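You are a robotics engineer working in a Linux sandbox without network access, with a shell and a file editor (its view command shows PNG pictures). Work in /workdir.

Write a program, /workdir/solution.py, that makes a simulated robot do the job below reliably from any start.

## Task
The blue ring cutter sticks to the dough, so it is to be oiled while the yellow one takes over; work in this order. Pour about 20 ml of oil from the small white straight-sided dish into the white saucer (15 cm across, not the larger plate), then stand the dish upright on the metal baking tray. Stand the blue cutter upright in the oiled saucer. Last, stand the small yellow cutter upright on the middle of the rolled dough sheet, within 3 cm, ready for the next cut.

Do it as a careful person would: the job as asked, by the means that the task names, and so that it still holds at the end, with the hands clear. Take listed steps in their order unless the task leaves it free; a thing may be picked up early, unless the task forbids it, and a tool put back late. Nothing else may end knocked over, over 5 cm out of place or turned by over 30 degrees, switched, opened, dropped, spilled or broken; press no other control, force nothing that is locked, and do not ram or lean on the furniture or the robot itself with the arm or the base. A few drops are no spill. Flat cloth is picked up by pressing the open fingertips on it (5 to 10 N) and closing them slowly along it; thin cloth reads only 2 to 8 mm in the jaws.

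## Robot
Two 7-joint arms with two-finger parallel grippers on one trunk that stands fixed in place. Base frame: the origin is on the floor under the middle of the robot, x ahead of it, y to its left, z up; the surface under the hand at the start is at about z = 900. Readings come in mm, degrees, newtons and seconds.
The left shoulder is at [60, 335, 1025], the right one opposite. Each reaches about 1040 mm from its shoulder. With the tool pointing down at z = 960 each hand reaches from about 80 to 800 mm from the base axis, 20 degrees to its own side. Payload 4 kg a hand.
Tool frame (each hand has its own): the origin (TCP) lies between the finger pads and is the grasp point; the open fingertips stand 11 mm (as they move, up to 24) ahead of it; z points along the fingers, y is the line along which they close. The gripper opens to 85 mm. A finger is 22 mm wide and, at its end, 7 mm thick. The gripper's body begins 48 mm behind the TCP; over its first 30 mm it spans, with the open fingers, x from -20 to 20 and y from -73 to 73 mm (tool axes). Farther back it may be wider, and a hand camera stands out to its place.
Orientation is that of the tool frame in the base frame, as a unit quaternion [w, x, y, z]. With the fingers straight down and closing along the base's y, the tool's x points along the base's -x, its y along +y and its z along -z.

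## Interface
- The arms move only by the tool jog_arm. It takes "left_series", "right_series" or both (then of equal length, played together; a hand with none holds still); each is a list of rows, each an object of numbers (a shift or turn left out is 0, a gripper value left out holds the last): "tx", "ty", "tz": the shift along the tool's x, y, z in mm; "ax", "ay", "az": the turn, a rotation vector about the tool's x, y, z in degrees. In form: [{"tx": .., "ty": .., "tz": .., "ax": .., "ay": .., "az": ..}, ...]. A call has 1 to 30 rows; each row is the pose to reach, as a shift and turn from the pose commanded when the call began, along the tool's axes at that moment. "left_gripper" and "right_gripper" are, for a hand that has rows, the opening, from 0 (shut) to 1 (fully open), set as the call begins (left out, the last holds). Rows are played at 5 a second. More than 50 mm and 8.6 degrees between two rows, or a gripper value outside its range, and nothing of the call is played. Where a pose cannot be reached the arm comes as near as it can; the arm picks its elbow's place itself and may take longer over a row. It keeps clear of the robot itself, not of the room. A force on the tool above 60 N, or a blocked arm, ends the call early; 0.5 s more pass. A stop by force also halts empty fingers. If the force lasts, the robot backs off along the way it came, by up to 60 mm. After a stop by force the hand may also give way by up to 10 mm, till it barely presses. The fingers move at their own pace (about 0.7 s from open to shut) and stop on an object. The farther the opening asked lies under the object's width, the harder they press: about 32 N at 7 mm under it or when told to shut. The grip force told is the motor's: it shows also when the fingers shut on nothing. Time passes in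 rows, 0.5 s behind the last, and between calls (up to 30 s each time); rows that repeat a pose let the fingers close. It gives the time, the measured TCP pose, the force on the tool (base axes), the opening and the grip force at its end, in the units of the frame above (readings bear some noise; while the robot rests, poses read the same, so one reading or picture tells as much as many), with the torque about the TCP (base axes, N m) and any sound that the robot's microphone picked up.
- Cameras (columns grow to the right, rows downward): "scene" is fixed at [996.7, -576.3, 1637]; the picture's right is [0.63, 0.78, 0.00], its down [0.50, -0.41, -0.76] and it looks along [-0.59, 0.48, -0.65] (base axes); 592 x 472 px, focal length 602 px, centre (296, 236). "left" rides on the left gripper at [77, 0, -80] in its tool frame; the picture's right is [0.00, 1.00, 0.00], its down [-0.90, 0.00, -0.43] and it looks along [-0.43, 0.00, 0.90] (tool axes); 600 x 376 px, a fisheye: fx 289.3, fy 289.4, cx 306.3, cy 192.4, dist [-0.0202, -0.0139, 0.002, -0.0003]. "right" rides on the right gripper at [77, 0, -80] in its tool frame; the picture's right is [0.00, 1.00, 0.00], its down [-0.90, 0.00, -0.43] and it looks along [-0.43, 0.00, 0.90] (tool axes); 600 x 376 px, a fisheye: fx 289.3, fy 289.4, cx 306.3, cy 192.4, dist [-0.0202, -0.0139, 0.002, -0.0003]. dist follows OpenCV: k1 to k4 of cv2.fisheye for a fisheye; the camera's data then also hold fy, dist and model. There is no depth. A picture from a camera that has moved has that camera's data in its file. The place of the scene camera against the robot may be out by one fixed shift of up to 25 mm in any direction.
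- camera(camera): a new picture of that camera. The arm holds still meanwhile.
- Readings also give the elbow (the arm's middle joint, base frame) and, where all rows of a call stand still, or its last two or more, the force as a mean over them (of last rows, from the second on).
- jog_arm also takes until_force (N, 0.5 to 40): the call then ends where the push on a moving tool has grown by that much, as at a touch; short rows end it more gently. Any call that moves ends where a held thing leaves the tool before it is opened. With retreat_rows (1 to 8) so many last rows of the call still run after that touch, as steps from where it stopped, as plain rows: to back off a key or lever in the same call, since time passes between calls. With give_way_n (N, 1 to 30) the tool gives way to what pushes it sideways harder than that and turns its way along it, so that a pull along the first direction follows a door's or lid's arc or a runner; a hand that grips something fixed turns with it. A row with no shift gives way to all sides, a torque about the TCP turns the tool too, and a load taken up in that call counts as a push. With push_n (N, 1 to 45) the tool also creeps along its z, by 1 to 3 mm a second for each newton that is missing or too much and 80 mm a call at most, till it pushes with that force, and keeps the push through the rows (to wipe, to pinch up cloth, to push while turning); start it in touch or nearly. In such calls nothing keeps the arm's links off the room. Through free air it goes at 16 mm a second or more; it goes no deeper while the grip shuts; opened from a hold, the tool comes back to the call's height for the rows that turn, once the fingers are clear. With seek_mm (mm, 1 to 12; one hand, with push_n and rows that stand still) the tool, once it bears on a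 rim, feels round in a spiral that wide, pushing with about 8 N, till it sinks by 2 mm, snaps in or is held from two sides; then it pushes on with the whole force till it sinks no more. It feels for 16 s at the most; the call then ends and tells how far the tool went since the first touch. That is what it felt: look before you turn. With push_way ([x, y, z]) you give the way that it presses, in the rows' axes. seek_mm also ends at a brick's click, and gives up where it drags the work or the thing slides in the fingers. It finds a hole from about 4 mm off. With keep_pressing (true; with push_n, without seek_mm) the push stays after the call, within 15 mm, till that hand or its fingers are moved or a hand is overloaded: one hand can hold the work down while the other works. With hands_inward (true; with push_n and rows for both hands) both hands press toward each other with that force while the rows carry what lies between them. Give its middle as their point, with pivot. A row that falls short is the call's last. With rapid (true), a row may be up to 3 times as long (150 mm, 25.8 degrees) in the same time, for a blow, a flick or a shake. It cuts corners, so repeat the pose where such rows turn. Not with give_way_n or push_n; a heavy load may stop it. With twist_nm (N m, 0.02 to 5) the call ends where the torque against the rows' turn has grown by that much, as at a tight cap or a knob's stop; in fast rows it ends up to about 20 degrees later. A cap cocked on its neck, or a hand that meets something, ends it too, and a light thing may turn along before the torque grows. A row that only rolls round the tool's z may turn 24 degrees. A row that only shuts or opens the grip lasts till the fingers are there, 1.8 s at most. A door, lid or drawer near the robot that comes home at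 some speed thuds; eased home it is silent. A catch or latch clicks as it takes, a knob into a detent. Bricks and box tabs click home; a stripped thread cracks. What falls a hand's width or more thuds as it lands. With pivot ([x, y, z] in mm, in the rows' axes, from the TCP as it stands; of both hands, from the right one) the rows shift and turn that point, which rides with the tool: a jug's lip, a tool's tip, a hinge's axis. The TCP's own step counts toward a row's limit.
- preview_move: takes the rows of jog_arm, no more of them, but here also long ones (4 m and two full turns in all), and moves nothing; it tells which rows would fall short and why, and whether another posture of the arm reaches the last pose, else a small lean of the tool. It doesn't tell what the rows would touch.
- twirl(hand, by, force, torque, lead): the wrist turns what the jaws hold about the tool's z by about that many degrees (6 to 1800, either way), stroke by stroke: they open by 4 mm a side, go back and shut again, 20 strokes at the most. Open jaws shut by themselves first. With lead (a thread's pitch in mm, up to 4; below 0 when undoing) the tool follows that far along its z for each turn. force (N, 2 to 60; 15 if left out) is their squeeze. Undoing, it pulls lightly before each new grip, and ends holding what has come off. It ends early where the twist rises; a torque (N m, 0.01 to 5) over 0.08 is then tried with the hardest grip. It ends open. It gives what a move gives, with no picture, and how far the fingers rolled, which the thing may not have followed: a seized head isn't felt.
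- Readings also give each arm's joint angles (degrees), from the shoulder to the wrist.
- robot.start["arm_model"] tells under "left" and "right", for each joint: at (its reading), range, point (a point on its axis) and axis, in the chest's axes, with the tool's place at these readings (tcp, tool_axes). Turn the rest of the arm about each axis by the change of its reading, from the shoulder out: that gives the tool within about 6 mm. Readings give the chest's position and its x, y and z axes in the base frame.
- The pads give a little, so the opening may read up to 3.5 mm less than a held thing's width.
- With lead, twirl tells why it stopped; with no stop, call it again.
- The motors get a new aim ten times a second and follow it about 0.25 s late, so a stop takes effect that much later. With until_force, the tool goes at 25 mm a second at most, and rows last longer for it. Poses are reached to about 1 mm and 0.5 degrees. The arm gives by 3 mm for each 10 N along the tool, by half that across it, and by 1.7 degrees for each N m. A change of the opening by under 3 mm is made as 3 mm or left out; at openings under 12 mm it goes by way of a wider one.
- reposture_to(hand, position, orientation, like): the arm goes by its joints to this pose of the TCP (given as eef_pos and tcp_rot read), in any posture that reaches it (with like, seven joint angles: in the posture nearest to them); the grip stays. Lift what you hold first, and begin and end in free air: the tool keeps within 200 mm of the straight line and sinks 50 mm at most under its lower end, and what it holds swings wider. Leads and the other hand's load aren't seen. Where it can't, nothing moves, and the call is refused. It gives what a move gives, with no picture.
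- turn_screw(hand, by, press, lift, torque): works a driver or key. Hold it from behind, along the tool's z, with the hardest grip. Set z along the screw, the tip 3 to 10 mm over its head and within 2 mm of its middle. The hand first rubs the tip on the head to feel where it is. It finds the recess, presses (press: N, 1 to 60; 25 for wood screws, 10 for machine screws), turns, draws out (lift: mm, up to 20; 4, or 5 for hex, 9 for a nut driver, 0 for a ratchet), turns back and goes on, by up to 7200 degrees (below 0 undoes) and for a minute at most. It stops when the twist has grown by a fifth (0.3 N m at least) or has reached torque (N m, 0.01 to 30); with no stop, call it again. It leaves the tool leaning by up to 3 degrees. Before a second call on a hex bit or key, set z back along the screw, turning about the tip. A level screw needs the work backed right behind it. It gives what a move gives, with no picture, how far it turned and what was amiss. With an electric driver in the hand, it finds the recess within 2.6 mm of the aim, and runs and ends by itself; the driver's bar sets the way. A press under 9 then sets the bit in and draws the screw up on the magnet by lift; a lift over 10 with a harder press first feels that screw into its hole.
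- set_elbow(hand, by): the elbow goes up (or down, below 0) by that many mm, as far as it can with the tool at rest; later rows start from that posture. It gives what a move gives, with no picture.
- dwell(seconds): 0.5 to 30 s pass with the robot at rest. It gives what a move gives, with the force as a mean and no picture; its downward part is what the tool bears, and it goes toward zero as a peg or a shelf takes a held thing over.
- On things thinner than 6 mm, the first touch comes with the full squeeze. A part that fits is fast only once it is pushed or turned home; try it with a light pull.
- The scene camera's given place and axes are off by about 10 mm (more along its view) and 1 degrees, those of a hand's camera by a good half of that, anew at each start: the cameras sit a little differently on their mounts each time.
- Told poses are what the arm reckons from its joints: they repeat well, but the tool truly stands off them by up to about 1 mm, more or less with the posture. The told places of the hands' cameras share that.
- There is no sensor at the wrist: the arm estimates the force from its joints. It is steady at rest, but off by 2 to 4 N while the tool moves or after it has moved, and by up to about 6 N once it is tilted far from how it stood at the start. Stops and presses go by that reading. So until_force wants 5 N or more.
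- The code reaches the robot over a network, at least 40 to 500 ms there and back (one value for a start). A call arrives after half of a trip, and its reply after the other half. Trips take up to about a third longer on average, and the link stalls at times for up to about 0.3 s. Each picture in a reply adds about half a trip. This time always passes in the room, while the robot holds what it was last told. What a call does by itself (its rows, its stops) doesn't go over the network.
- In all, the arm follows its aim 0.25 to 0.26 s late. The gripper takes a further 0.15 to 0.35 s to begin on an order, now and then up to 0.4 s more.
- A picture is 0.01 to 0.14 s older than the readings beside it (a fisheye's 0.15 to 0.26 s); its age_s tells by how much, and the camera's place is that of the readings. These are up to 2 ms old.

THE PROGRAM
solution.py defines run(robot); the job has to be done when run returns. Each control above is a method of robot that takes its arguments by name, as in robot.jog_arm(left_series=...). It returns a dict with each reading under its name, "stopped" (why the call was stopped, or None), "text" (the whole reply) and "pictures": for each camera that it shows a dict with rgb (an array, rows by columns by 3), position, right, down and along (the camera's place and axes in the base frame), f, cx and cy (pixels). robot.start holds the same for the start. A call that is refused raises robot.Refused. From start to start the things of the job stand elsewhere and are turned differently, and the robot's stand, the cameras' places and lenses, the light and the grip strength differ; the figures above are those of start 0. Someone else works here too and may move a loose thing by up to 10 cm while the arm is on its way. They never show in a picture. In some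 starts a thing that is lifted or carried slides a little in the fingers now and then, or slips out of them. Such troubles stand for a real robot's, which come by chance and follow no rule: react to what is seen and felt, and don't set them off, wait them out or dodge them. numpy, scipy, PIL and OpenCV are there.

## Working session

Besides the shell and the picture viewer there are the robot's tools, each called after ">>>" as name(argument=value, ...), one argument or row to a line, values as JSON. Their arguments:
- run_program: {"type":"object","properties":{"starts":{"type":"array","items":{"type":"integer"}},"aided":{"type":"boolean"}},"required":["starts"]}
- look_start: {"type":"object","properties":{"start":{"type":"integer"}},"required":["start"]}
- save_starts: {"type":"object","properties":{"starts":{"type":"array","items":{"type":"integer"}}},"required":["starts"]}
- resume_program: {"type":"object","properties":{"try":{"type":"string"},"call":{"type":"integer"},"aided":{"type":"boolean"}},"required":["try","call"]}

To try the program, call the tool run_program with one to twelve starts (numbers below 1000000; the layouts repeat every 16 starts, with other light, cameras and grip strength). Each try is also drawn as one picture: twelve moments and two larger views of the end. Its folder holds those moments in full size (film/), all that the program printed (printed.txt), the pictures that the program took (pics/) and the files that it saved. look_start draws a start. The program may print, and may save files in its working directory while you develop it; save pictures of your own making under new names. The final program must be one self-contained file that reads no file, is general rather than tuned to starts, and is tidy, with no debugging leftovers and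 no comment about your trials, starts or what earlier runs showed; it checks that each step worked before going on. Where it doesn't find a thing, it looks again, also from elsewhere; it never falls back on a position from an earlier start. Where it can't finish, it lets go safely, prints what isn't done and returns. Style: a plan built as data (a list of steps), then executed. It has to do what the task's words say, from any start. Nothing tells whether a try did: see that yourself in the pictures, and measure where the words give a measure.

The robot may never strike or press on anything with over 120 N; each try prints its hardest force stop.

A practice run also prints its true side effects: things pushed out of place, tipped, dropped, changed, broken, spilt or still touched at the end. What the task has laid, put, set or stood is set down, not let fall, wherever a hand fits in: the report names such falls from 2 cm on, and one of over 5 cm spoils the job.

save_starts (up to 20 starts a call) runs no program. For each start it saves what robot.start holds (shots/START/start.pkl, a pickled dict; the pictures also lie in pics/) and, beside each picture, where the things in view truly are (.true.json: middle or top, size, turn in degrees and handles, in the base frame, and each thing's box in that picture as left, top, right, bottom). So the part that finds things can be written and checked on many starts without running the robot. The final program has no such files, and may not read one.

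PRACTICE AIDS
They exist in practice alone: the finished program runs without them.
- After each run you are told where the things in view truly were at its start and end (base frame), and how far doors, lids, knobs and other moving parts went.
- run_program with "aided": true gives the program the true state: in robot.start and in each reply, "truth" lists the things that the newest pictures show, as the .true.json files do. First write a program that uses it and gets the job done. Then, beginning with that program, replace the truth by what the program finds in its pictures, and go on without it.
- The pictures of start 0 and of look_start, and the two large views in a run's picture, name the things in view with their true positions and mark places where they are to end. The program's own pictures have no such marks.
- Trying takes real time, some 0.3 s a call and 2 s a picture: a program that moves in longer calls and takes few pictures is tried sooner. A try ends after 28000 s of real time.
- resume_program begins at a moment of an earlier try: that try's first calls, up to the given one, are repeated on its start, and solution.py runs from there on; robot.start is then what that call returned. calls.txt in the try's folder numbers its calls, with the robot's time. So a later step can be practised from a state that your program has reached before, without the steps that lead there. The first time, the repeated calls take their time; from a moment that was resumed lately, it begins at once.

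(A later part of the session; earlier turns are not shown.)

```bash
cd /workdir && sed -n 900,1250p solution.py
```

```text
    BLUE: Hold((0, 0, 17), 12, 0, CUTTER_LEANS, opening=83, width=59, carry=30),
    YELLOW: Hold((0, 0, 17), 13, 0, CUTTER_LEANS, opening=70, width=45, carry=30),
}

STEEPEST = 82.0             # the dish is never tilted farther
LOOKOUTS = (430, -80), (670, -100), (450, -430), (430, 270)     # together they show the worktop


def aloft(thing, pose):
    """A thing's pose at the height at which it is carried."""
    dip = thing.radius * np.sin(np.radians(pose.tilt))
    return pose.at_height(TABLE + HOLDS[thing].carry + 1.4 * dip)


def pouring(saucer, yaw, tilt):
    """The dish's pose with its lip over the saucer's middle and its foot clear of the saucer."""
    R = turn(z=yaw) @ turn(x=tilt)
    lowest = TABLE + np.interp(tilt, (0, 40), (HOLDS[DISH].carry, SAUCER.height + 7))
    return Pose([*saucer[:2], lowest + DISH_LIP[2] * R[2, 2]] - R @ DISH_LIP, R)


def ranked_yaws(arm, grip, poses_at, hindrance=lambda hand: 0.0):
    """(merit, yaw) pairs for a load that is to take some poses at one yaw, the best first."""
    bearing = arm.bearing(poses_at(0)[0].p)
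    options = []
    for twist in range(-150, 151, 10):
        hands = [pose @ grip for pose in poses_at(bearing + twist)]
        merit = min(22, *map(arm.ease, hands)) - 0.03 * abs(twist) - hindrance(hands[0])
        options.append((merit, bearing + twist))
    now = arm.pose.yaw
    return sorted(options, key=lambda option: 0.02 * abs(wrap(option[1] - now)) - option[0])


def within_tray(tray, p, margin):
    """Whether a place lies that far inside the tray's rim."""
    return bool((np.abs(tray.local(p)[:2]) < TRAY_HALF - margin).all())


def distance_to_line(point, a, b):
    a, b, point = a[:2], b[:2], point[:2]
    share = np.clip((point - a) @ (b - a) / max((b - a) @ (b - a), 1e-9), 0, 1)
    return apart(point, a + share * (b - a))


def detour(start, end, obstacles):
    """The places to pass, none or one, on a short way round some (middle, radius) obstacles."""
    def cost(vias):
        legs = list(zip([start, *vias], [*vias, end]))
        intrusion = sum(max(0, min(radius, apart(middle, start), apart(middle, end))
                            - min(distance_to_line(middle, a, b) for a, b in legs))
                        for middle, radius in obstacles)
        return sum(apart(a, b) for a, b in legs) + 30 * len(vias) + 12 * intrusion

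    aside = unit(np.cross(UP, end - start))
    vias = [start + share * (end - start) + offset * aside
            for share in (0.1, 0.3, 0.5, 0.7, 0.9) for offset in range(-150, 151, 25)]
    return min([[]] + [[via] for via in vias if via[0] > min(start[0], end[0]) - 10], key=cost)


# ----------------------------------------------------------------------------------- job

class Job:
    """What is known of the room, and the actions and checks that the plan is made of."""

    def __init__(self, robot):
        self.robot = robot
        self.arms = [Arm(robot, "left"), Arm(robot, "right")]
        self.where = {}                 # the last known pose of each thing
        self.scene_mount = None         # the scene camera's error, once measured
        self.homes = {}                 # where each thing stood before it was taken
        self.first_view = self.scene(robot.start)
        self.oil_at_first = None
        self.oil_poured = 0.0

    # finding things

    def level_under(self, p):
        """The height at which a thing at this place would stand."""
        if SAUCER in self.where and apart(p, self.where[SAUCER].p) < 45:
            return TABLE + SAUCER_FLOOR
        if TRAY in self.where and within_tray(self.where[TRAY], p, 30):
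            return TABLE + TRAY.top
        if DOUGH in self.where and apart(p, self.where[DOUGH].p) < 120:
            return TABLE + DOUGH.top
        return TABLE

    def footing(self, p):
        """The point under a place on which a thing would stand."""
        return np.array([*p[:2], self.level_under(p)])

    def find(self, view, thing, near, reach, spread=(12, 12, 4, 2, 2)):
        """The fit of a thing within reach of a place, or None. A hand camera also tries askew."""
        if isinstance(thing, Flat):
            return (find_tray if thing is TRAY else find_dough)(view, near, reach)
        level = TABLE if thing is SAUCER else self.level_under(near)
        found = None
        if thing is DISH and level == TABLE + TRAY.top:
            found = find_upright(view, DISH_ON_METAL, near, reach, level, spread)
        found = found or find_upright(view, thing, near, reach, level, spread)
        support = found.support if found else 0
        if view.fisheye is not None and thing in HOLDS and support < 0.88:
            askew = (thing is not DISH and find_lying(view, thing, near, reach, level)
                     or find_tilted(view, thing, near, reach, level))
            if askew and askew.support > support + 0.05:
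                return askew
        return found

    def scene(self, reply=None):
        """A picture from the scene camera, without the arms."""
        view = View((reply or self.robot.camera(camera="scene"))["pictures"]["scene"])
        return view.hiding(*(body for arm in self.arms for body in arm.bodies()))

    def survey(self, *views):
        """Take from the scene camera the places of things that are new or have clearly moved."""
        views, spread = views or [self.scene()], (30, 30, 30, 0, 0)
        if self.scene_mount is not None:
            views, spread = [view.remounted(self.scene_mount) for view in views], (30, 30, 6, 0, 0)
        for thing in THINGS:
            known = self.where.get(thing)
            if self.holder(thing) or (thing is DOUGH and known):
                continue
            near, reach = WORKSPACE if known is None else (known.p, 170)
            fits = filter(None, (self.find(view, thing, near, reach, spread) for view in views))
            found = max(fits, key=lambda f: f.evidence, default=None)
            if found and (known is None or apart(found.pose.p, known.p) > 30):
                self.where[thing] = found.pose

    def sight(self, view, thing, reach=130):
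        """Look for a thing where it was last. Gives how far off it is, or None if not seen."""
        known = self.where[thing].p
        found = self.find(view, thing, known, reach)
        if found is None:
            return None
        self.where[thing] = found.pose
        return apart(found.pose.p, known)

    def viewer(self, p):
        """The arm that is best sent to look at a place."""
        return min(self.arms, key=lambda arm: (max(apart(arm.shoulder, p), 720), arm.mount is None,
                                               apart(arm.hand.p, p)))

    def engage(self, arm):
        """Get the other arm out of the way."""
        for other in self.arms:
            if other is not arm:
                other.park()

    def search(self, thing):
        """Find a thing that is not where it was: by the scene camera, then from above."""
        last = self.where.pop(thing, None)
        for arm in self.arms:
            arm.park()
        self.survey()
        spots = [known.p for known in (self.where.get(thing), last) if known]
        spots += [np.array([x, y, TABLE]) for x, y in LOOKOUTS]
        for spot in spots:
            arm = self.viewer(spot)
            if not arm.viewpoints(spot, 300):
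                continue
            self.engage(arm)
            found = self.find(arm.face(spot, 300), thing, spot, 300, (15, 15, 7, 2, 2))
            if found and found.seen > 0.4:
                self.where[thing] = found.pose
                return
        self.where.pop(thing, None)
        raise Trouble(f"the {thing.name} is nowhere to be seen")

    def known(self, thing):
        """A thing's last known pose; it is searched for if there is none."""
        if thing not in self.where:
            self.search(thing)
        return self.where[thing]

    def inspect(self, thing, arm=None):
        """Measure a thing's pose with a hand camera from right above it. Gives the picture."""
        for _ in range(3):
            arm = arm or self.viewer(self.known(thing).p)
            self.ready(arm)
            view = arm.face(self.known(thing).p + 15 * UP, 200 if isinstance(thing, Round) else 300)
            moved = self.sight(view, thing)
            if moved is None:
                self.search(thing)
                arm = None
            elif moved < 40:
                return view
        raise Trouble(f"the {thing.name} cannot be seen clearly")

    def ready(self, arm):
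        """Make an arm the working one, measuring its camera's mount the first time."""
        self.engage(arm)
        for _ in range(3):
            if arm.mount is not None:
                return
            self.calibrate(arm)
        if arm.mount is None:
            raise Trouble(f"the {arm.side} camera's pictures of the saucer do not agree")

    def calibrate(self, arm):
        """Fit the hand camera's mount to the saucer's rim as seen from several sides."""
        spot = self.known(SAUCER).p
        self.engage(arm)
        found = self.find(arm.face(spot, 260), SAUCER, spot, 160, (20, 20, 8, 0, 0))
        if found is None or abs(found.pose.p[2] - TABLE) > 40:
            return self.search(SAUCER)
        guess = found.pose.at_height(TABLE)
        target = guess.p + SAUCER.height * UP
        options = [arm.hand, *arm.viewpoints(target, 185), *arm.viewpoints(target, 215)]
        chosen = [arm.hand]
        for _ in range(3):
            chosen.append(max(options, key=lambda a: min(a.gap_to(b)[1] for b in chosen)
                              - 0.4 * a.tilt + min(arm.ease(a), 25)))
        chosen.sort(key=lambda a: wrap(a.yaw - arm.bearing(a.p)), reverse=bool(arm.twist > 0))
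        views = []
        for hand in chosen:
            arm.travel(hand)
            views.append(arm.look())
        joint = fit(views, SAUCER, guess, spread=(15, 15, 0, 0, 0), windows=(28, 14, 7, 4, 2, 2),
                    mount_spread=(5, 5, 7, 0.6, 0.6, 0.6))
        self.where[SAUCER] = joint.pose
        if joint.support > 0.75:
            arm.mount = joint.mount

    def align_scene_camera(self):
        """Shift the scene camera so that it sees the saucer where a hand camera did."""
        for arm in self.arms:
            arm.park()
        view = self.scene()
        saucer = self.where[SAUCER].p
        found = self.find(view, SAUCER, saucer, 130, (30, 30, 30, 0, 0))
        if found:
            self.scene_mount = np.r_[(saucer - found.pose.p) @ view.pose.R, 0, 0, 0]
            self.where = {SAUCER: self.where[SAUCER]}
        self.survey(self.first_view, view)

    # choosing arm and grip

    def neighbours(self, thing):
        """The other round things with their places."""
        return [(other, pose.p) for other, pose in self.where.items()
                if isinstance(other, Round) and other is not thing]

    def crowding(self, thing, hand):
        """How much the hand at a pose is hindered by what lies under it and by other things."""
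        hold = HOLDS[thing]
        points = hand.place(hand_points(hold.opening, hold.width))
        total = 3 * max(0, self.level_under(hand.p) + 2 - points[:, 2].min())
        for other, p in self.neighbours(thing):
            if apart(hand.p, p) > other.radius:
                across = other.radius + 18 - np.linalg.norm(points[:, :2] - p[:2], axis=1)
                below = p[2] + other.height + 8 - points[:, 2]
                total += 0.5 * max(0, np.minimum(across, 3 * below).max())
        return total + 40 * max(0, abs(hand.R[2, 1]) - 0.1)

    def best_yaw(self, arm, thing, grip, pose):
        """A thing's pose turned about its axis to suit taking or leaving it, with its merit."""
        def poses_at(yaw):
            return [pose.at_yaw(yaw).raised(by) for by in (0, 70)]

        merit, yaw = ranked_yaws(arm, grip, poses_at, lambda hand: self.crowding(thing, hand))[0]
        return merit, pose.at_yaw(yaw)

    def resting(self, thing):
        """A thing's pose as last seen, set straight on its ground if it is nearly so."""
        seen = self.known(thing)
        if seen.tilt > UPRIGHT:
            return seen
        level, z = self.level_under(seen.p), max(seen.p[2], TABLE)
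        return Pose([*seen.p[:2], level if abs(z - level) < 5 else z])

    def pouring_way(self, yaw):
        return [pouring(self.known(SAUCER).p, yaw, tilt) for tilt in (0, 30, 55, STEEPEST)]

    def pouring_yaws(self, arm, grip):
        return ranked_yaws(arm, grip, self.pouring_way)

    def berth(self, arm, thing, grip, base):
        """The best pose in which to leave a thing on its base, with its merit."""
        middle = self.known(base)
        spots = [middle.p]
        if base is TRAY:
            spots = [middle.place([x, y, 0]) for x in range(-90, 91, 45) for y in (-35, 0, 35)]
        options = []
        for spot in spots:
            merit, pose = self.best_yaw(arm, thing, grip, Pose(self.footing(spot)))
            options.append((merit - 0.04 * apart(spot, middle.p), pose))
        return max(options, key=lambda option: option[0])

    def choose(self, thing, base, pour):
        """The arm, grip and yaw with which a thing is best taken for all that is to follow."""
        resting = self.resting(thing)
        fallen = resting.tilt > FALLEN
        leans = (RIGHTING_LEAN, *TURNING_LEANS) if fallen else HOLDS[thing].leans
        options = []
        for arm, lean in itertools.product(self.arms, leans):
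            grip = HOLDS[thing].grip(lean)
            needed, pose = self.best_yaw(arm, thing, grip, resting)
            if fallen:
                liking = needed + 20 * (lean == RIGHTING_LEAN)
            else:
                leaving = self.berth(arm, thing, grip, base)[0]
                needed = min(needed, self.pouring_yaws(arm, grip)[0][0] if pour else leaving)
                liking = min(needed, max(leaving, 0)) - (0.5 if thing is DISH else 0.12) * abs(lean)
            liking += 3 * (arm.mount is not None) - 0.02 * max(0, arm.mirror * resting.p[1] - 150)
            options.append(((needed > 0, needed > -5, liking), arm, grip, pose.yaw))
        (_, feasible, _), arm, grip, yaw = max(options, key=lambda option: option[0])
        if not feasible:
            for doubtful in (thing, base, SAUCER) if pour else (thing, base):
                self.search(doubtful)
            raise Trouble(f"no arm can take the {thing.name} where it has to go")
        return arm, grip, yaw

    def refuge(self, arm):
        """Where to leave the load for another try: upright on a spot that a thing was taken from.

        A fallen cutter that this grip cannot stand up is laid there so that another grip can.
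        """
        thing, options = arm.load, []
        for spot in map(self.footing, self.homes.values()):
            if any(apart(spot, p) < other.radius + thing.radius + 5
                   for other, p in self.neighbours(thing)):
                continue
            way = 0.02 * apart(spot, arm.pose.p)
            merit, pose = self.best_yaw(arm, thing, arm.grip, Pose(spot))
            options.append((merit > -5, merit - way, pose))
            for heading in range(0, 360, 20) if arm.pose.tilt > FALLEN else ():
                merit, pose = self.best_yaw(arm, thing, arm.grip, thing.lying(spot, heading))
                righting = HOLDS[thing].grip(RIGHTING_LEAN)
                later = min(self.best_yaw(arm, thing, righting, p)[0] for p in (pose, Pose(spot)))
                options.append((False, min(merit, later) - way, pose))
        here = aimed(self.footing(arm.pose.p), arm.pose.yaw)
        return max(options, key=lambda option: option[:2])[2] if options else here

    # handling things

    def holder(self, thing):
        return next((arm for arm in self.arms if arm.load is thing), None)

    def approach(self, thing, base, pour):
        """Bring a hand over a thing. Gives the arm, its grip and the thing's pose to suit."""
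        self.survey()
        if base is not SAUCER:
            self.inspect(base, self.choose(thing, base, pour)[0])
        for _ in range(5):
            fallen = thing is not DISH and self.known(thing).tilt > UPRIGHT
            if fallen:
                self.inspect(thing)
            arm, grip, yaw = self.choose(thing, base, pour)
            planned = self.resting(thing).at_yaw(yaw)
            self.ready(arm)
            arm.travel((planned @ grip).at_height(CLEAR + 5), HOLDS[thing].opening)
            if not fallen and self.sight(arm.look(), thing) is None:
```

```bash
cd /workdir && sed -n 1250,1540p solution.py
```

```text
            if not fallen and self.sight(arm.look(), thing) is None:
                self.search(thing)
                continue
            pose = self.resting(thing).at_yaw(yaw)
            distance, angle = planned.gap_to(pose)
            if distance < 25 and angle < UPRIGHT:
                return arm, grip, pose
        raise Trouble(f"the {thing.name} cannot be seen clearly")

    def take(self, thing, base, pour=False):
        """Pick a thing up, unless it is in hand, and give the arm that holds it."""
        if self.holder(thing):
            return self.holder(thing)
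        hold = HOLDS[thing]
        arm, grip, pose = self.approach(thing, base, pour)
        arm.move((pose @ grip).at_height(arm.hand.p[2]), LOADED)
        for height in (30, 0):
            if arm.move((pose @ grip).raised(height), GENTLE, guard=9):
                raise Trouble(f"the fingers met something on their way to the {thing.name}")
            if pose.tilt < FALLEN:
                moved = self.sight(arm.look(), thing, 20)
                if moved is None or moved > 6:
                    raise Trouble(f"the {thing.name} is not between the fingers")
        arm.set_fingers(0)
        if abs(arm.opening - hold.width) > 5:
            arm.set_fingers(hold.opening)
            raise Trouble(f"the fingers did not close on the {thing.name}")
        arm.load, arm.grip = thing, pose.inverse() @ arm.hand
        self.homes.setdefault(thing, pose.p)
        self.check_grip(arm)
        arm.move(aloft(thing, pose), GENTLE)
        self.check_grip(arm)
        if pose.tilt > FALLEN:
            raise Trouble(f"the {thing.name} has fallen over and is first stood up again")
        return arm

    def check_grip(self, arm):
        """Measure how the load sits in the fingers. Gives the picture."""
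        view = arm.look()
        found = fit_held(view, arm.load, arm.hand, arm.grip)
        if found.support > 0.5:
            distance, angle = arm.pose.gap_to(found.pose)
            if distance > 2.5 or angle > 3 or arm.load is DISH:
                arm.grip = found.pose.inverse() @ arm.hand
        self.where[arm.load] = arm.pose
        return view

    def carry(self, arm, goal):
        """Carry the load to above a pose, low over the table and round the other things."""
        thing, goal = arm.load, aloft(arm.load, goal)
        obstacles = [(p, other.radius + thing.radius + 20) for other, p in self.neighbours(thing)]
        for via in detour(arm.pose.p, goal.p, obstacles):
            passing = aloft(thing, Pose(via, arm.way(goal)(0.5).R))
            if arm.ease(passing @ arm.grip) > 5:
                arm.move(passing, LOADED)
        arm.move(goal, LOADED)

    def bring_over(self, arm, base, aim):
        """Carry the load to the pose that aim gives, again if its base is then seen elsewhere."""
        for _ in range(4):
            merit, goal = aim()
            if merit < -5:
                raise Trouble(f"the {base.name} is out of the {arm.side} arm's reach")
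            self.carry(arm, goal)
            view = arm.past_load(self.check_grip(arm))
            if base is DOUGH:
                return goal
            moved = self.sight(view, base)
            if moved is None:
                self.survey()
            elif moved < 3:
                return goal
            if base is TRAY and within_tray(self.where[TRAY], goal.p, 80):
                return goal
        raise Trouble(f"the {base.name} cannot be seen under the {arm.load.name}")

    def set_down(self, arm, stand):
        """Lower the load till it stands and let go. On dough it is not pressed at all."""
        level = stand.p[2]
        for height, pace, guard in ((14, GENTLE, 9), (5, (2.5, 2), 6), (-4, (1, 1), 5)):
            if level == TABLE + DOUGH.top:
                fingertips = arm.grip.place(hand_points(round(arm.opening)))[:, 2].min()
                height = max(height, 2, 1.5 - fingertips)
            touched = arm.move(stand.at_height(level + height), pace, guard=guard)
            self.check_grip(arm)
            if touched:
                break
        if arm.pose.p[2] > level + 12:
            raise Trouble(f"the {arm.load.name} did not come down on its base")
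        self.where[arm.load] = stand
        arm.let_go()

    def put_back(self, arm):
        """Set the load down safely, so that it can be taken anew."""
        if arm.load is DISH and arm.pose.tilt > 15:
            self.tilt_dish(arm, arm.pose.yaw, 0, 3)
        arm.move(arm.pose.raised(max(5, aloft(arm.load, arm.pose).p[2] - arm.pose.p[2])), GENTLE)
        refuge = self.refuge(arm)
        self.carry(arm, refuge)
        self.set_down(arm, refuge)

    def recover(self):
        """After trouble: empty the hands and get them clear."""
        for arm in self.arms:
            if arm.load:
                arm.read(self.robot.dwell(seconds=0.5))
                if arm.holds():
                    self.put_back(arm)
                else:
                    self.where[arm.load] = Pose(self.footing(arm.pose.p))
                    arm.let_go()
            arm.rise()

    def withdraw(self):
        """Stand anything still held on what lies under it, and move both hands away."""
        for arm in self.arms:
            if arm.holds():
                self.set_down(arm, aimed(self.footing(arm.pose.p), arm.pose.yaw))
            arm.park()

    # pouring

    def tilt_dish(self, arm, yaw, tilt, rate, wait=0.0):
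        """Turn the dish about its lip at so many degrees a row, then wait."""
        start = max(turn_vector(turn(z=-yaw) @ arm.pose.R)[0], 0)
        if tilt > start and np.linalg.norm(arm.grip.p - HOLDS[DISH].contact) > 10:
            raise Trouble("the dish has slid too far in the fingers to be tilted")
        tilts = np.linspace(start, tilt, int(abs(tilt - start) / rate) + 2)
        first, *poses = [pouring(self.where[SAUCER].p, yaw, a) for a in tilts]
        if max(arm.pose.gap_to(first)) > 2.5:
            arm.move(first, GENTLE)
        for k in range(0, len(poses), 28):
            arm.follow(poses[k:k + 28])
        if wait:
            self.robot.dwell(seconds=wait)

    def oil_in_dish(self, arm, yaw):
        """Gauge the oil at several tilts short of pouring."""
        readings = []
        for tilt in range(22, 58, 7):
            if readings and oil_kept(tilt) < 1.2 * np.median(readings):
                break
            self.tilt_dish(arm, yaw, tilt, 2.5, 1.0)
            readings += filter(None, [gauge_oil(self.check_grip(arm), arm.pose)])
        if not readings:
            raise Trouble("the oil in the dish cannot be seen")
        return float(np.median(readings))

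    def oil_in_saucer(self, arm):
        """Gauge the pool once it has come to rest. None if it does not show."""
        last = None
        for _ in range(4):
            pool = gauge_pool(arm.past_load(self.check_grip(arm)), self.where[SAUCER].p)
            if pool and last and abs(pool - last) < 0.8:
                return pool
            last = pool
            self.robot.dwell(seconds=1.5)
        return None

    # the plan's actions and their checks

    def look_round(self):
        """Find the things, and measure the cameras against the saucer."""
        for arm in self.arms:
            arm.park()
        self.survey(self.first_view, self.scene())
        self.ready(self.choose(DISH, TRAY, pour=True)[0])
        self.align_scene_camera()

    def pour(self, amount):
        """Pour in helpings, each sized by what the pool in the saucer still lacks."""
        arm = self.take(DISH, TRAY, pour=True)

        def aim():
            for ease, yaw in self.pouring_yaws(arm, arm.grip)[:8]:
                if arm.reaches(self.pouring_way(yaw)):
                    return ease, pouring(self.where[SAUCER].p, yaw, 0)
            raise Trouble(f"the {arm.side} arm cannot tilt the dish over the saucer")

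        yaw = self.bring_over(arm, SAUCER, aim).yaw
        in_dish = self.oil_in_dish(arm, yaw)
        if self.oil_at_first is None:
            self.oil_at_first = in_dish
        else:
            self.oil_poured = self.oil_in_saucer(arm) or max(self.oil_at_first - in_dish, 0)
        for _ in range(4):
            lacking = amount - self.oil_poured
            if lacking < 1 or in_dish <= oil_kept(STEEPEST):
                break
            rest = max(in_dish - min(lacking, 0.75 * amount), oil_kept(STEEPEST))
            tilt = brentq(lambda a: oil_kept(a) - rest, 1, 90)
            onset = brentq(lambda a: oil_kept(a) - in_dish, 1, 90)
            moved = self.sight(arm.past_load(self.check_grip(arm)), SAUCER)
            if moved is None or moved > 12:
                raise Trouble("the saucer is no longer under the dish")
            self.tilt_dish(arm, yaw, onset - 4, 2.5)
            self.tilt_dish(arm, yaw, tilt, 0.8, 3.0)
            self.tilt_dish(arm, yaw, min(tilt - 12, 46), 2.5, 1.5)
            self.oil_poured = self.oil_in_saucer(arm) or self.oil_poured + in_dish - rest
            in_dish = rest
        self.tilt_dish(arm, yaw, 0, 3)

    def poured(self, amount):
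        """Whether enough oil was gauged in the saucer."""
        print(f"the saucer holds {self.oil_poured:.1f} ml of oil")
        return self.oil_poured > 0.85 * amount

    def stand(self, thing, base):
        """Take a thing and stand it on its base."""
        arm = self.take(thing, base)
        goal = self.bring_over(arm, base, lambda: self.berth(arm, thing, arm.grip, base))
        self.set_down(arm, goal)

    def is_placed(self, thing, base):
        """Whether a thing was last seen upright in its place."""
        pose, below = self.known(thing), self.known(base)
        if base is TRAY:
            return pose.tilt <= UPRIGHT and within_tray(below, pose.p, thing.radius + 15)
        return pose.tilt <= UPRIGHT and apart(pose.p, below.p) < (15 if base is DOUGH else 8)

    def stands(self, thing, base):
        """Look from above whether a thing stands upright in its place."""
        spot = self.known(thing).p
        arm = min(self.arms, key=lambda arm: (arm.mount is None, apart(arm.hand.p, spot)))
        if self.sight(self.inspect(base, arm), thing, 60) is None:
            self.inspect(thing, arm)
        pose = self.where[thing]
        print(f"the {thing.name} stands {apart(pose.p, self.where[base].p):.0f} mm from the"
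              f" {base.name}'s middle, tilted by {pose.tilt:.0f} degrees")
        return self.is_placed(thing, base)

    def look_over(self, *placings):
        """With the hands away, see that nothing has been moved since; put it right if it has."""
        self.withdraw()
        self.survey()
        for thing, base in placings:
            if not self.is_placed(thing, base) and not self.stands(thing, base):
                self.stand(thing, base)
                if not self.stands(thing, base):
                    raise Trouble(f"the {thing.name} is not in its place")


@dataclass(frozen=True)
class Step:
    """An action of the job and the check that must pass after it; both get the arguments."""
    text: str
    action: callable
    check: callable = None
    arguments: tuple = ()


PLAN = [
    Step("find the things", Job.look_round),
    Step("pour 20 ml of oil into the saucer", Job.pour, Job.poured, (20.0,)),
    Step("stand the dish on the baking tray", Job.stand, Job.stands, (DISH, TRAY)),
    Step("stand the blue cutter in the saucer", Job.stand, Job.stands, (BLUE, SAUCER)),
    Step("stand the yellow cutter on the dough's middle", Job.stand, Job.stands, (YELLOW, DOUGH)),
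    Step("see that all stands in its place", Job.look_over,
         arguments=((DISH, TRAY), (BLUE, SAUCER), (YELLOW, DOUGH))),
]
ATTEMPTS = 7


def attempt(robot, action, *arguments):
    """Run an action; on trouble say what it was and give None."""
    try:
        result = action(*arguments)
        return True if result is None else result
    except (Trouble, robot.Refused) as trouble:
        print(trouble)
        return None


def perform(job, step):
    """Do a step till its check passes. False if it never does."""
    for _ in range(ATTEMPTS):
        if attempt(job.robot, step.action, job, *step.arguments) and (
                step.check is None or attempt(job.robot, step.check, job, *step.arguments)):
            return True
        attempt(job.robot, job.recover)
    return False


def run(robot):
    job = Job(robot)
    remaining = list(PLAN)
    while remaining and perform(job, remaining[0]):
        remaining.pop(0)
    attempt(robot, job.withdraw)
    for step in remaining:
        print("not done:", step.text)
```

>>> run_program(
  starts=[4000,4001,4002,4003,4004,4005,4006,4007,4008,4009,4010,4011],
  aided=false,
)

```text
start 4000: the program ran to its end; ended at 263 s after 122 calls; force stops 0; side effects: none; picture: runs/039_start4000/film.png
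truly, at the start (base frame, mm): oil dish middle [386.0, 60.0, 923.0], turned -172.0 degrees; saucer middle [459.0, -92.0, 910.0], turned 2.0 degrees; baking tray middle [455.0, 320.0, 909.0], turned -90.0 degrees; round dough cutter middle [702.0, -82.0, 925.0], turned -83.0 degrees; small dough cutter middle [382.0, -464.0, 917.0], turned -57.0 degrees; dough sheet middle [789.0, -116.0, 904.0]; dough round middle [674.0, -154.0, 906.0]; dough scrap middle [652.0, -195.0, 904.0]
truly, at the end (base frame, mm): oil dish middle [419.0, 231.0, 927.0], turned -113.0 degrees; saucer middle [459.0, -92.0, 910.0], turned 2.0 degrees; baking tray middle [455.0, 320.0, 909.0], turned -90.0 degrees; round dough cutter middle [460.0, -93.0, 923.0], turned -75.0 degrees; small dough cutter middle [795.0, -112.0, 925.0], turned -110.0 degrees; dough sheet middle [789.0, -116.0, 904.0]; large dough cutter middle [660.0, -700.0, 917.0], turned -40.0 degrees
truly, parts that move: top left chest drawer slides from 0 (shut) to 475 (open) mm: 0 at the start, 0 to 0 on the way, 0 at the end
the saucer holds 20.2 ml of oil
the oil dish stands 97 mm from the baking tray's middle, tilted by 1 degrees
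the blue cutter stands 1 mm from the saucer's middle, tilted by 2 degrees
the yellow cutter stands 1 mm from the dough sheet's middle, tilted by 1 degrees

start 4001: the program ran to its end; ended at 283 s after 139 calls; force stops 0; side effects: none; picture: runs/039_start4001/film.png
truly, at the start (base frame, mm): oil dish middle [451.0, 51.0, 923.0], turned -109.0 degrees; saucer middle [527.0, -96.0, 910.0], turned -91.0 degrees; baking tray middle [505.0, 320.0, 909.0], turned -90.0 degrees; round dough cutter middle [752.0, -82.0, 925.0], turned -83.0 degrees; small dough cutter middle [588.0, -433.0, 917.0], turned -120.0 degrees; dough sheet middle [839.0, -116.0, 904.0]
truly, at the end (base frame, mm): oil dish middle [506.0, 325.0, 927.0], turned -75.0 degrees; saucer middle [527.0, -96.0, 910.0], turned -91.0 degrees; baking tray middle [505.0, 320.0, 909.0], turned -90.0 degrees; round dough cutter middle [527.0, -95.0, 923.0], turned -96.0 degrees; small dough cutter middle [842.0, -111.0, 925.0], turned -134.0 degrees; dough sheet middle [839.0, -116.0, 904.0]; large dough cutter middle [710.0, -700.0, 917.0], turned -40.0 degrees
truly, parts that move: top left chest drawer slides from 0 (shut) to 475 (open) mm: 0 at the start, 0 to 0 on the way, 0 at the end; left table cupboard door turns from 0 (shut) to 108 (open) degrees: 0 at the start, 0 to 0 on the way, 0 at the end; second left chest drawer slides from 0 (shut) to 475 (open) mm: 0 at the start, 0 to 0 on the way, 0 at the end
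the saucer holds 20.7 ml of oil
the oil dish stands 5 mm from the baking tray's middle, tilted by 0 degrees
the blue cutter stands 1 mm from the saucer's middle, tilted by 0 degrees
the yellow cutter stands 2 mm from the dough sheet's middle, tilted by 1 degrees

start 4002: the program ran to its end; ended at 289 s after 132 calls; force stops 0; side effects: none; picture: runs/039_start4002/film.png
truly, at the start (base frame, mm): oil dish middle [290.0, 58.0, 923.0], turned -171.0 degrees; saucer middle [360.0, -148.0, 910.0], turned 177.0 degrees; baking tray middle [316.0, 360.0, 909.0], turned -89.0 degrees; round dough cutter middle [602.0, -82.0, 925.0], turned -83.0 degrees; small dough cutter middle [308.0, -438.0, 917.0], turned -128.0 degrees; dough sheet middle [689.0, -116.0, 904.0]; dough scrap middle [552.0, -195.0, 904.0]; dough round middle [584.0, -214.0, 905.0]; dough round middle [574.0, -154.0, 906.0]; rolling pin middle [730.0, 340.0, 928.0], turned 2.0 degrees
truly, at the end (base frame, mm): oil dish middle [350.0, 267.0, 927.0], turned -113.0 degrees; saucer middle [360.0, -148.0, 910.0], turned 177.0 degrees; baking tray middle [316.0, 360.0, 909.0], turned -89.0 degrees; round dough cutter middle [360.0, -147.0, 923.0], turned -76.0 degrees; small dough cutter middle [695.0, -110.0, 925.0], turned 174.0 degrees; dough sheet middle [689.0, -116.0, 904.0]; large dough cutter middle [560.0, -700.0, 917.0], turned -40.0 degrees
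the saucer holds 19.1 ml of oil
the oil dish stands 98 mm from the baking tray's middle, tilted by 0 degrees
the blue cutter stands 1 mm from the saucer's middle, tilted by 2 degrees
the yellow cutter is not between the fingers
the yellow cutter stands 1 mm from the dough sheet's middle, tilted by 1 degrees

start 4003: the program ran to its end; ended at 306 s after 134 calls; force stops 0; side effects: none; picture: runs/039_start4003/film.png
truly, at the start (base frame, mm): oil dish middle [589.0, -107.0, 923.0], turned 160.0 degrees; saucer middle [434.0, -464.0, 910.0], turned 126.0 degrees; baking tray middle [505.0, 170.0, 909.0], turned -90.0 degrees; round dough cutter middle [752.0, -232.0, 925.0], turned -83.0 degrees; small dough cutter middle [585.0, -491.0, 917.0], turned 105.0 degrees; dough sheet middle [839.0, -266.0, 904.0]
truly, at the end (base frame, mm): oil dish middle [506.0, 168.0, 927.0], turned -123.0 degrees; saucer middle [434.0, -464.0, 910.0], turned 126.0 degrees; baking tray middle [505.0, 170.0, 909.0], turned -90.0 degrees; round dough cutter middle [435.0, -463.0, 923.0], turned -71.0 degrees; small dough cutter middle [842.0, -260.0, 925.0], turned 88.0 degrees; dough sheet middle [839.0, -265.0, 904.0]
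truly, parts that move: top left chest drawer slides from 0 (shut) to 475 (open) mm: 0 at the start, 0 to 0 on the way, 0 at the end; second left chest drawer slides from 0 (shut) to 475 (open) mm: 0 at the start, 0 to 0 on the way, 0 at the end; right table cupboard door turns from 0 (shut) to 108 (open) degrees: 0 at the start, 0 to 0 on the way, 0 at the end
the saucer holds 20.7 ml of oil
the oil dish stands 1 mm from the baking tray's middle, tilted by 0 degrees
the blue cutter stands 1 mm from the saucer's middle, tilted by 1 degrees
the yellow cutter stands 2 mm from the dough sheet's middle, tilted by 2 degrees

start 4004: the program ran to its end; ended at 317 s after 158 calls; force stops 0; side effects: none; picture: runs/039_start4004/film.png
truly, at the start (base frame, mm): oil dish middle [473.0, 51.0, 923.0], turned -97.0 degrees; saucer middle [365.0, -129.0, 910.0], turned -13.0 degrees; baking tray middle [376.0, 351.0, 909.0], turned 97.0 degrees; round dough cutter middle [652.0, -82.0, 925.0], turned -83.0 degrees; small dough cutter middle [473.0, -395.0, 917.0], turned 26.0 degrees; dough sheet middle [739.0, -116.0, 904.0]; dough scrap middle [602.0, -195.0, 904.0]; dough round middle [624.0, -154.0, 906.0]; dough round middle [634.0, -214.0, 905.0]
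truly, at the end (base frame, mm): oil dish middle [350.0, 254.0, 927.0], turned -40.0 degrees; saucer middle [365.0, -129.0, 910.0], turned -13.0 degrees; baking tray middle [376.0, 351.0, 909.0], turned 97.0 degrees; round dough cutter middle [364.0, -129.0, 923.0], turned -71.0 degrees; small dough cutter middle [740.0, -112.0, 925.0], turned 11.0 degrees; dough sheet middle [739.0, -116.0, 904.0]; large dough cutter middle [610.0, -700.0, 917.0], turned -40.0 degrees
truly, parts that move: right table cupboard door turns from 0 (shut) to 108 (open) degrees: 0 at the start, 0 to 0 on the way, 0 at the end
the saucer holds 20.5 ml of oil
the oil dish stands 100 mm from the baking tray's middle, tilted by 1 degrees
the blue cutter stands 2 mm from the saucer's middle, tilted by 1 degrees
the yellow cutter is not between the fingers
the yellow cutter slipped in the fingers
the yellow cutter stands 3 mm from the dough sheet's middle, tilted by 1 degrees

start 4005: the program ran to its end; ended at 261 s after 127 calls; force stops 0; side effects: none; picture: runs/039_start4005/film.png
truly, at the start (base frame, mm): oil dish middle [420.0, 0.0, 923.0], turned -90.0 degrees; saucer middle [421.0, -134.0, 910.0], turned 90.0 degrees; baking tray middle [405.0, 270.0, 909.0], turned -90.0 degrees; round dough cutter middle [652.0, -132.0, 925.0], turned -83.0 degrees; small dough cutter middle [457.0, -393.0, 917.0], turned -97.0 degrees; dough sheet middle [739.0, -166.0, 904.0]; dough scrap middle [602.0, -245.0, 904.0]; dough round middle [624.0, -204.0, 906.0]; dough round middle [634.0, -264.0, 905.0]
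truly, at the end (base frame, mm): oil dish middle [370.0, 225.0, 927.0], turned -47.0 degrees; saucer middle [421.0, -134.0, 910.0], turned 90.0 degrees; baking tray middle [405.0, 270.0, 909.0], turned -90.0 degrees; round dough cutter middle [420.0, -133.0, 923.0], turned -71.0 degrees; small dough cutter middle [742.0, -162.0, 925.0], turned -7.0 degrees; dough sheet middle [739.0, -166.0, 904.0]; large dough cutter middle [610.0, -750.0, 917.0], turned -40.0 degrees; top left chest drawer middle [498.0, 525.0, 780.0], slid to 0.0 (shut 0.0, open 475.0)
truly, parts that move: top left chest drawer slides from 0 (shut) to 475 (open) mm: 0 at the start, 0 to 0 on the way, 0 at the end; left table cupboard door turns from 0 (shut) to 108 (open) degrees: 0 at the start, 0 to 0 on the way, 0 at the end; right table cupboard door turns from 0 (shut) to 108 (open) degrees: 0 at the start, 0 to 0 on the way, 0 at the end
the saucer holds 20.3 ml of oil
the oil dish stands 55 mm from the baking tray's middle, tilted by 2 degrees
the blue cutter stands 2 mm from the saucer's middle, tilted by 2 degrees
the yellow cutter stands 2 mm from the dough sheet's middle, tilted by 0 degrees

start 4006: the program ran to its end; ended at 290 s after 129 calls; force stops 0; side effects: none; picture: runs/039_start4006/film.png
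truly, at the start (base frame, mm): oil dish middle [518.0, 61.0, 923.0], turned -83.0 degrees; saucer middle [481.0, -93.0, 910.0], turned -89.0 degrees; baking tray middle [455.0, 320.0, 909.0], turned -90.0 degrees; round dough cutter middle [702.0, -82.0, 925.0], turned -83.0 degrees; small dough cutter middle [331.0, -379.0, 917.0], turned 13.0 degrees; dough sheet middle [789.0, -116.0, 904.0]; dough scrap middle [652.0, -195.0, 904.0]; dough round middle [674.0, -154.0, 906.0]
truly, at the end (base frame, mm): oil dish middle [420.0, 231.0, 927.0], turned -18.0 degrees; saucer middle [481.0, -93.0, 910.0], turned -89.0 degrees; baking tray middle [455.0, 320.0, 909.0], turned -90.0 degrees; round dough cutter middle [479.0, -92.0, 923.0], turned -75.0 degrees; small dough cutter middle [791.0, -111.0, 925.0], turned -81.0 degrees; dough sheet middle [789.0, -116.0, 904.0]; large dough cutter middle [660.0, -700.0, 917.0], turned -40.0 degrees; top left chest drawer middle [548.0, 575.0, 780.0], slid to 0.0 (shut 0.0, open 475.0)
truly, parts that move: top left chest drawer slides from 0 (shut) to 475 (open) mm: 0 at the start, 0 to 0 on the way, 0 at the end; right table cupboard door turns from 0 (shut) to 108 (open) degrees: 0 at the start, 0 to 0 on the way, 0 at the end
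the saucer holds 19.2 ml of oil
the oil dish stands 98 mm from the baking tray's middle, tilted by 1 degrees
the blue cutter stands 3 mm from the saucer's middle, tilted by 3 degrees
the yellow cutter stands 3 mm from the dough sheet's middle, tilted by 1 degrees

start 4007: the program ran to its end; ended at 288 s after 139 calls; force stops 0; side effects: none; picture: runs/039_start4007/film.png
truly, at the start (base frame, mm): oil dish middle [459.0, 12.0, 923.0], turned 89.0 degrees; saucer middle [457.0, -142.0, 910.0], turned 91.0 degrees; baking tray middle [405.0, 270.0, 909.0], turned -90.0 degrees; round dough cutter middle [652.0, -132.0, 925.0], turned -83.0 degrees; small dough cutter middle [473.0, -291.0, 917.0], turned -109.0 degrees; dough sheet middle [739.0, -166.0, 904.0]; dough scrap middle [602.0, -245.0, 904.0]; dough round middle [624.0, -204.0, 906.0]; dough round middle [634.0, -264.0, 905.0]
truly, at the end (base frame, mm): oil dish middle [406.0, 225.0, 927.0], turned 137.0 degrees; saucer middle [457.0, -142.0, 910.0], turned 91.0 degrees; baking tray middle [405.0, 270.0, 909.0], turned -90.0 degrees; round dough cutter middle [456.0, -140.0, 923.0], turned -77.0 degrees; small dough cutter middle [738.0, -168.0, 925.0], turned -101.0 degrees; dough sheet middle [739.0, -166.0, 904.0]; large dough cutter middle [610.0, -750.0, 917.0], turned -40.0 degrees; top left chest drawer middle [498.0, 525.0, 780.0], slid to 0.0 (shut 0.0, open 475.0)
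truly, parts that move: top left chest drawer slides from 0 (shut) to 475 (open) mm: 0 at the start, 0 to 0 on the way, 0 at the end
the saucer holds 20.7 ml of oil
the oil dish stands 40 mm from the baking tray's middle, tilted by 1 degrees
the blue cutter stands 2 mm from the saucer's middle, tilted by 1 degrees
the yellow cutter stands 1 mm from the dough sheet's middle, tilted by 1 degrees

start 4008: the program ran to its end; ended at 265 s after 122 calls; force stops 0; side effects: none; picture: runs/039_start4008/film.png
truly, at the start (base frame, mm): oil dish middle [480.0, -23.0, 923.0], turned 65.0 degrees; saucer middle [431.0, -249.0, 910.0], turned 134.0 degrees; baking tray middle [411.0, 271.0, 909.0], turned 89.0 degrees; round dough cutter middle [702.0, -182.0, 925.0], turned -83.0 degrees; small dough cutter middle [497.0, -608.0, 917.0], turned -56.0 degrees; dough sheet middle [789.0, -216.0, 904.0]; dough scrap middle [652.0, -295.0, 904.0]; dough round middle [674.0, -254.0, 906.0]; dough round middle [684.0, -314.0, 905.0]
truly, at the end (base frame, mm): oil dish middle [377.0, 225.0, 927.0], turned 108.0 degrees; saucer middle [431.0, -249.0, 910.0], turned 134.0 degrees; baking tray middle [411.0, 271.0, 909.0], turned 89.0 degrees; round dough cutter middle [430.0, -247.0, 923.0], turned -144.0 degrees; small dough cutter middle [794.0, -215.0, 925.0], turned -45.0 degrees; dough sheet middle [789.0, -216.0, 904.0]; large dough cutter middle [660.0, -800.0, 917.0], turned -40.0 degrees
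the saucer holds 20.1 ml of oil
the oil dish stands 58 mm from the baking tray's middle, tilted by 1 degrees
the blue cutter stands 2 mm from the saucer's middle, tilted by 2 degrees
the yellow cutter stands 2 mm from the dough sheet's middle, tilted by 1 degrees

start 4009: the program ran to its end; ended at 269 s after 128 calls; force stops 0; side effects: none; picture: runs/039_start4009/film.png
truly, at the start (base frame, mm): oil dish middle [582.0, 86.0, 923.0], turned -9.0 degrees; saucer middle [443.0, -124.0, 910.0], turned -85.0 degrees; baking tray middle [505.0, 370.0, 909.0], turned -90.0 degrees; round dough cutter middle [752.0, -32.0, 925.0], turned -83.0 degrees; small dough cutter middle [602.0, -417.0, 917.0], turned -87.0 degrees; dough sheet middle [839.0, -66.0, 904.0]
truly, at the end (base frame, mm): oil dish middle [469.0, 278.0, 927.0], turned 62.0 degrees; saucer middle [443.0, -124.0, 910.0], turned -85.0 degrees; baking tray middle [505.0, 370.0, 909.0], turned -90.0 degrees; round dough cutter middle [441.0, -121.0, 923.0], turned -128.0 degrees; small dough cutter middle [844.0, -62.0, 925.0], turned -78.0 degrees; dough sheet middle [839.0, -66.0, 904.0]; large dough cutter middle [710.0, -650.0, 917.0], turned -40.0 degrees
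truly, parts that move: top left chest drawer slides from 0 (shut) to 475 (open) mm: 0 at the start, 0 to 0 on the way, 0 at the end
the saucer holds 19.5 ml of oil
the oil dish stands 97 mm from the baking tray's middle, tilted by 1 degrees
the blue cutter stands 3 mm from the saucer's middle, tilted by 0 degrees
the yellow cutter stands 1 mm from the dough sheet's middle, tilted by 3 degrees

start 4010: the program ran to its end; ended at 277 s after 133 calls; force stops 0; side effects: none; picture: runs/039_start4010/film.png
truly, at the start (base frame, mm): oil dish middle [337.0, 34.0, 923.0], turned -5.0 degrees; saucer middle [330.0, -272.0, 910.0], turned 176.0 degrees; baking tray middle [405.0, 320.0, 909.0], turned -90.0 degrees; round dough cutter middle [652.0, -82.0, 925.0], turned -83.0 degrees; small dough cutter middle [465.0, -286.0, 917.0], turned 134.0 degrees; dough sheet middle [739.0, -116.0, 904.0]; dough scrap middle [602.0, -195.0, 904.0]; dough round middle [634.0, -214.0, 905.0]; dough round middle [624.0, -154.0, 906.0]
truly, at the end (base frame, mm): oil dish middle [371.0, 273.0, 927.0], turned 75.0 degrees; saucer middle [330.0, -272.0, 910.0], turned 176.0 degrees; baking tray middle [405.0, 320.0, 909.0], turned -90.0 degrees; round dough cutter middle [331.0, -272.0, 923.0], turned 27.0 degrees; small dough cutter middle [740.0, -111.0, 925.0], turned 37.0 degrees; dough sheet middle [739.0, -116.0, 904.0]; large dough cutter middle [610.0, -700.0, 917.0], turned -40.0 degrees; top left chest drawer middle [498.0, 575.0, 780.0], slid to 0.0 (shut 0.0, open 475.0)
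truly, parts that move: top left chest drawer slides from 0 (shut) to 475 (open) mm: 0 at the start, 0 to 0 on the way, 0 at the end; left table cupboard door turns from 0 (shut) to 108 (open) degrees: 0 at the start, 0 to 0 on the way, 0 at the end; right table cupboard door turns from 0 (shut) to 108 (open) degrees: 0 at the start, 0 to 0 on the way, 0 at the end
the saucer holds 19.1 ml of oil
the oil dish stands 54 mm from the baking tray's middle, tilted by 1 degrees
the blue cutter stands 2 mm from the saucer's middle, tilted by 2 degrees
the yellow cutter stands 4 mm from the dough sheet's middle, tilted by 0 degrees

start 4011: the program ran to its end; ended at 283 s after 140 calls; force stops 0; side effects: none; picture: runs/039_start4011/film.png
truly, at the start (base frame, mm): oil dish middle [550.0, 27.0, 923.0], turned -95.0 degrees; saucer middle [500.0, -110.0, 910.0], turned -90.0 degrees; baking tray middle [505.0, 320.0, 909.0], turned -90.0 degrees; round dough cutter middle [752.0, -82.0, 925.0], turned -83.0 degrees; small dough cutter middle [442.0, -233.0, 917.0], turned 150.0 degrees; dough sheet middle [839.0, -116.0, 904.0]
truly, at the end (base frame, mm): oil dish middle [505.0, 319.0, 927.0], turned -58.0 degrees; saucer middle [500.0, -110.0, 910.0], turned -90.0 degrees; baking tray middle [505.0, 320.0, 909.0], turned -90.0 degrees; round dough cutter middle [500.0, -111.0, 923.0], turned -58.0 degrees; small dough cutter middle [843.0, -112.0, 925.0], turned -118.0 degrees; dough sheet middle [839.0, -116.0, 904.0]; large dough cutter middle [710.0, -700.0, 917.0], turned -40.0 degrees
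truly, parts that move: top left chest drawer slides from 0 (shut) to 475 (open) mm: 0 at the start, 0 to 0 on the way, 0 at the end; second left chest drawer slides from 0 (shut) to 475 (open) mm: 0 at the start, 0 to 0 on the way, 0 at the end
the saucer holds 19.2 ml of oil
the oil dish stands 1 mm from the baking tray's middle, tilted by 1 degrees
the blue cutter stands 1 mm from the saucer's middle, tilted by 2 degrees
the yellow cutter stands 1 mm from the dough sheet's middle, tilted by 1 degrees
```

```bash
cd /workdir && ls runs/039_start4004 runs/039_start4004/film; cat dev/tile.py; sed -n 100,160p runs/039_start4004/calls.txt | cut -c1-220; echo; sed -n 100,135p runs/039_start4002/calls.txt | cut -c1-200
```

```text
runs/039_start4004:
calls.txt
film
film.png
pics
printed.txt
solution.py

runs/039_start4004/film:
00_0s.png
01_11s.png
02_45s.png
03_68s.png
04_94s.png
05_114s.png
06_146s.png
07_174s.png
08_219s.png
09_240s.png
10_286s.png
11_317s.png
import sys,cv2,numpy as np,os
def tile(ims,cols,out,scale=1.0,labels=None):
    ims=[cv2.resize(i,None,fx=scale,fy=scale,interpolation=cv2.INTER_CUBIC if scale>1 else cv2.INTER_AREA) for i in ims]
    h=max(i.shape[0] for i in ims); w=max(i.shape[1] for i in ims)
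    rows=(len(ims)+cols-1)//cols
    o=np.zeros((rows*h,cols*w,3),np.uint8)
    for k,i in enumerate(ims):
        y,x=k//cols*h,k%cols*w
        o[y:y+i.shape[0],x:x+i.shape[1]]=i
        if labels: cv2.putText(o,str(labels[k]),(x+4,y+14),0,0.45,(0,255,255),1)
    cv2.imwrite(out,o)
if __name__=='__main__':
    cols=int(sys.argv[1]); sc=float(sys.argv[2]); fs=sys.argv[3:]
    tile([cv2.imread(f) for f in fs],cols,'/tmp/t.png',sc,[os.path.basename(f) for f in fs])
100 216.3 s jog_arm
101 218.7 s jog_arm
102 221.9 s jog_arm
103 221.9 s camera
104 222.3 s camera
105 226.9 s jog_arm
106 226.9 s camera
107 230.5 s jog_arm
108 230.6 s camera
109 232.6 s jog_arm
110 236.0 s jog_arm
111 236.1 s camera
112 239.8 s jog_arm
113 239.9 s camera
114 244.3 s jog_arm
115 244.5 s camera
116 248.1 s jog_arm
117 248.1 s camera
118 250.2 s jog_arm
119 253.4 s jog_arm
120 253.5 s camera
121 256.3 s jog_arm
122 256.4 s camera
123 259.1 s jog_arm
124 259.1 s camera
125 262.0 s jog_arm
126 262.1 s camera
127 264.2 s jog_arm
128 265.3 s dwell
129 268.2 s jog_arm
130 270.4 s jog_arm
131 270.5 s camera
132 274.6 s jog_arm
133 274.6 s camera
134 277.8 s jog_arm
135 277.9 s camera
136 280.0 s jog_arm
137 283.2 s jog_arm
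138 283.3 s camera
139 286.1 s jog_arm
140 286.1 s camera
141 288.8 s jog_arm
142 288.9 s camera
143 291.8 s jog_arm
144 291.9 s camera
145 297.3 s jog_arm
146 297.5 s camera
147 299.5 s jog_arm
148 299.6 s camera
149 302.1 s jog_arm
150 302.1 s camera
151 304.4 s jog_arm
152 304.5 s camera
153 307.0 s jog_arm
154 309.3 s jog_arm
155 311.7 s jog_arm
156 311.8 s camera
157 316.4 s jog_arm
158 316.5 s camera

100 223.4 s jog_arm
101 223.5 s camera
102 226.6 s jog_arm
103 226.8 s camera
104 232.0 s jog_arm
105 232.2 s camera
106 237.4 s jog_arm
107 237.5 s camera
108 242.3 s jog_arm
109 244.2 s jog_arm
110 247.5 s jog_arm
111 247.7 s camera
112 250.5 s jog_arm
113 250.7 s camera
114 253.5 s jog_arm
115 253.6 s camera
116 256.6 s jog_arm
117 256.8 s camera
118 261.9 s jog_arm
119 267.0 s jog_arm
120 267.2 s camera
121 269.3 s jog_arm
122 269.5 s camera
123 272.1 s jog_arm
124 272.2 s camera
125 274.8 s jog_arm
126 274.9 s camera
127 277.7 s jog_arm
128 280.2 s jog_arm
129 284.1 s jog_arm
130 284.2 s camera
131 289.2 s jog_arm
132 289.3 s camera
```

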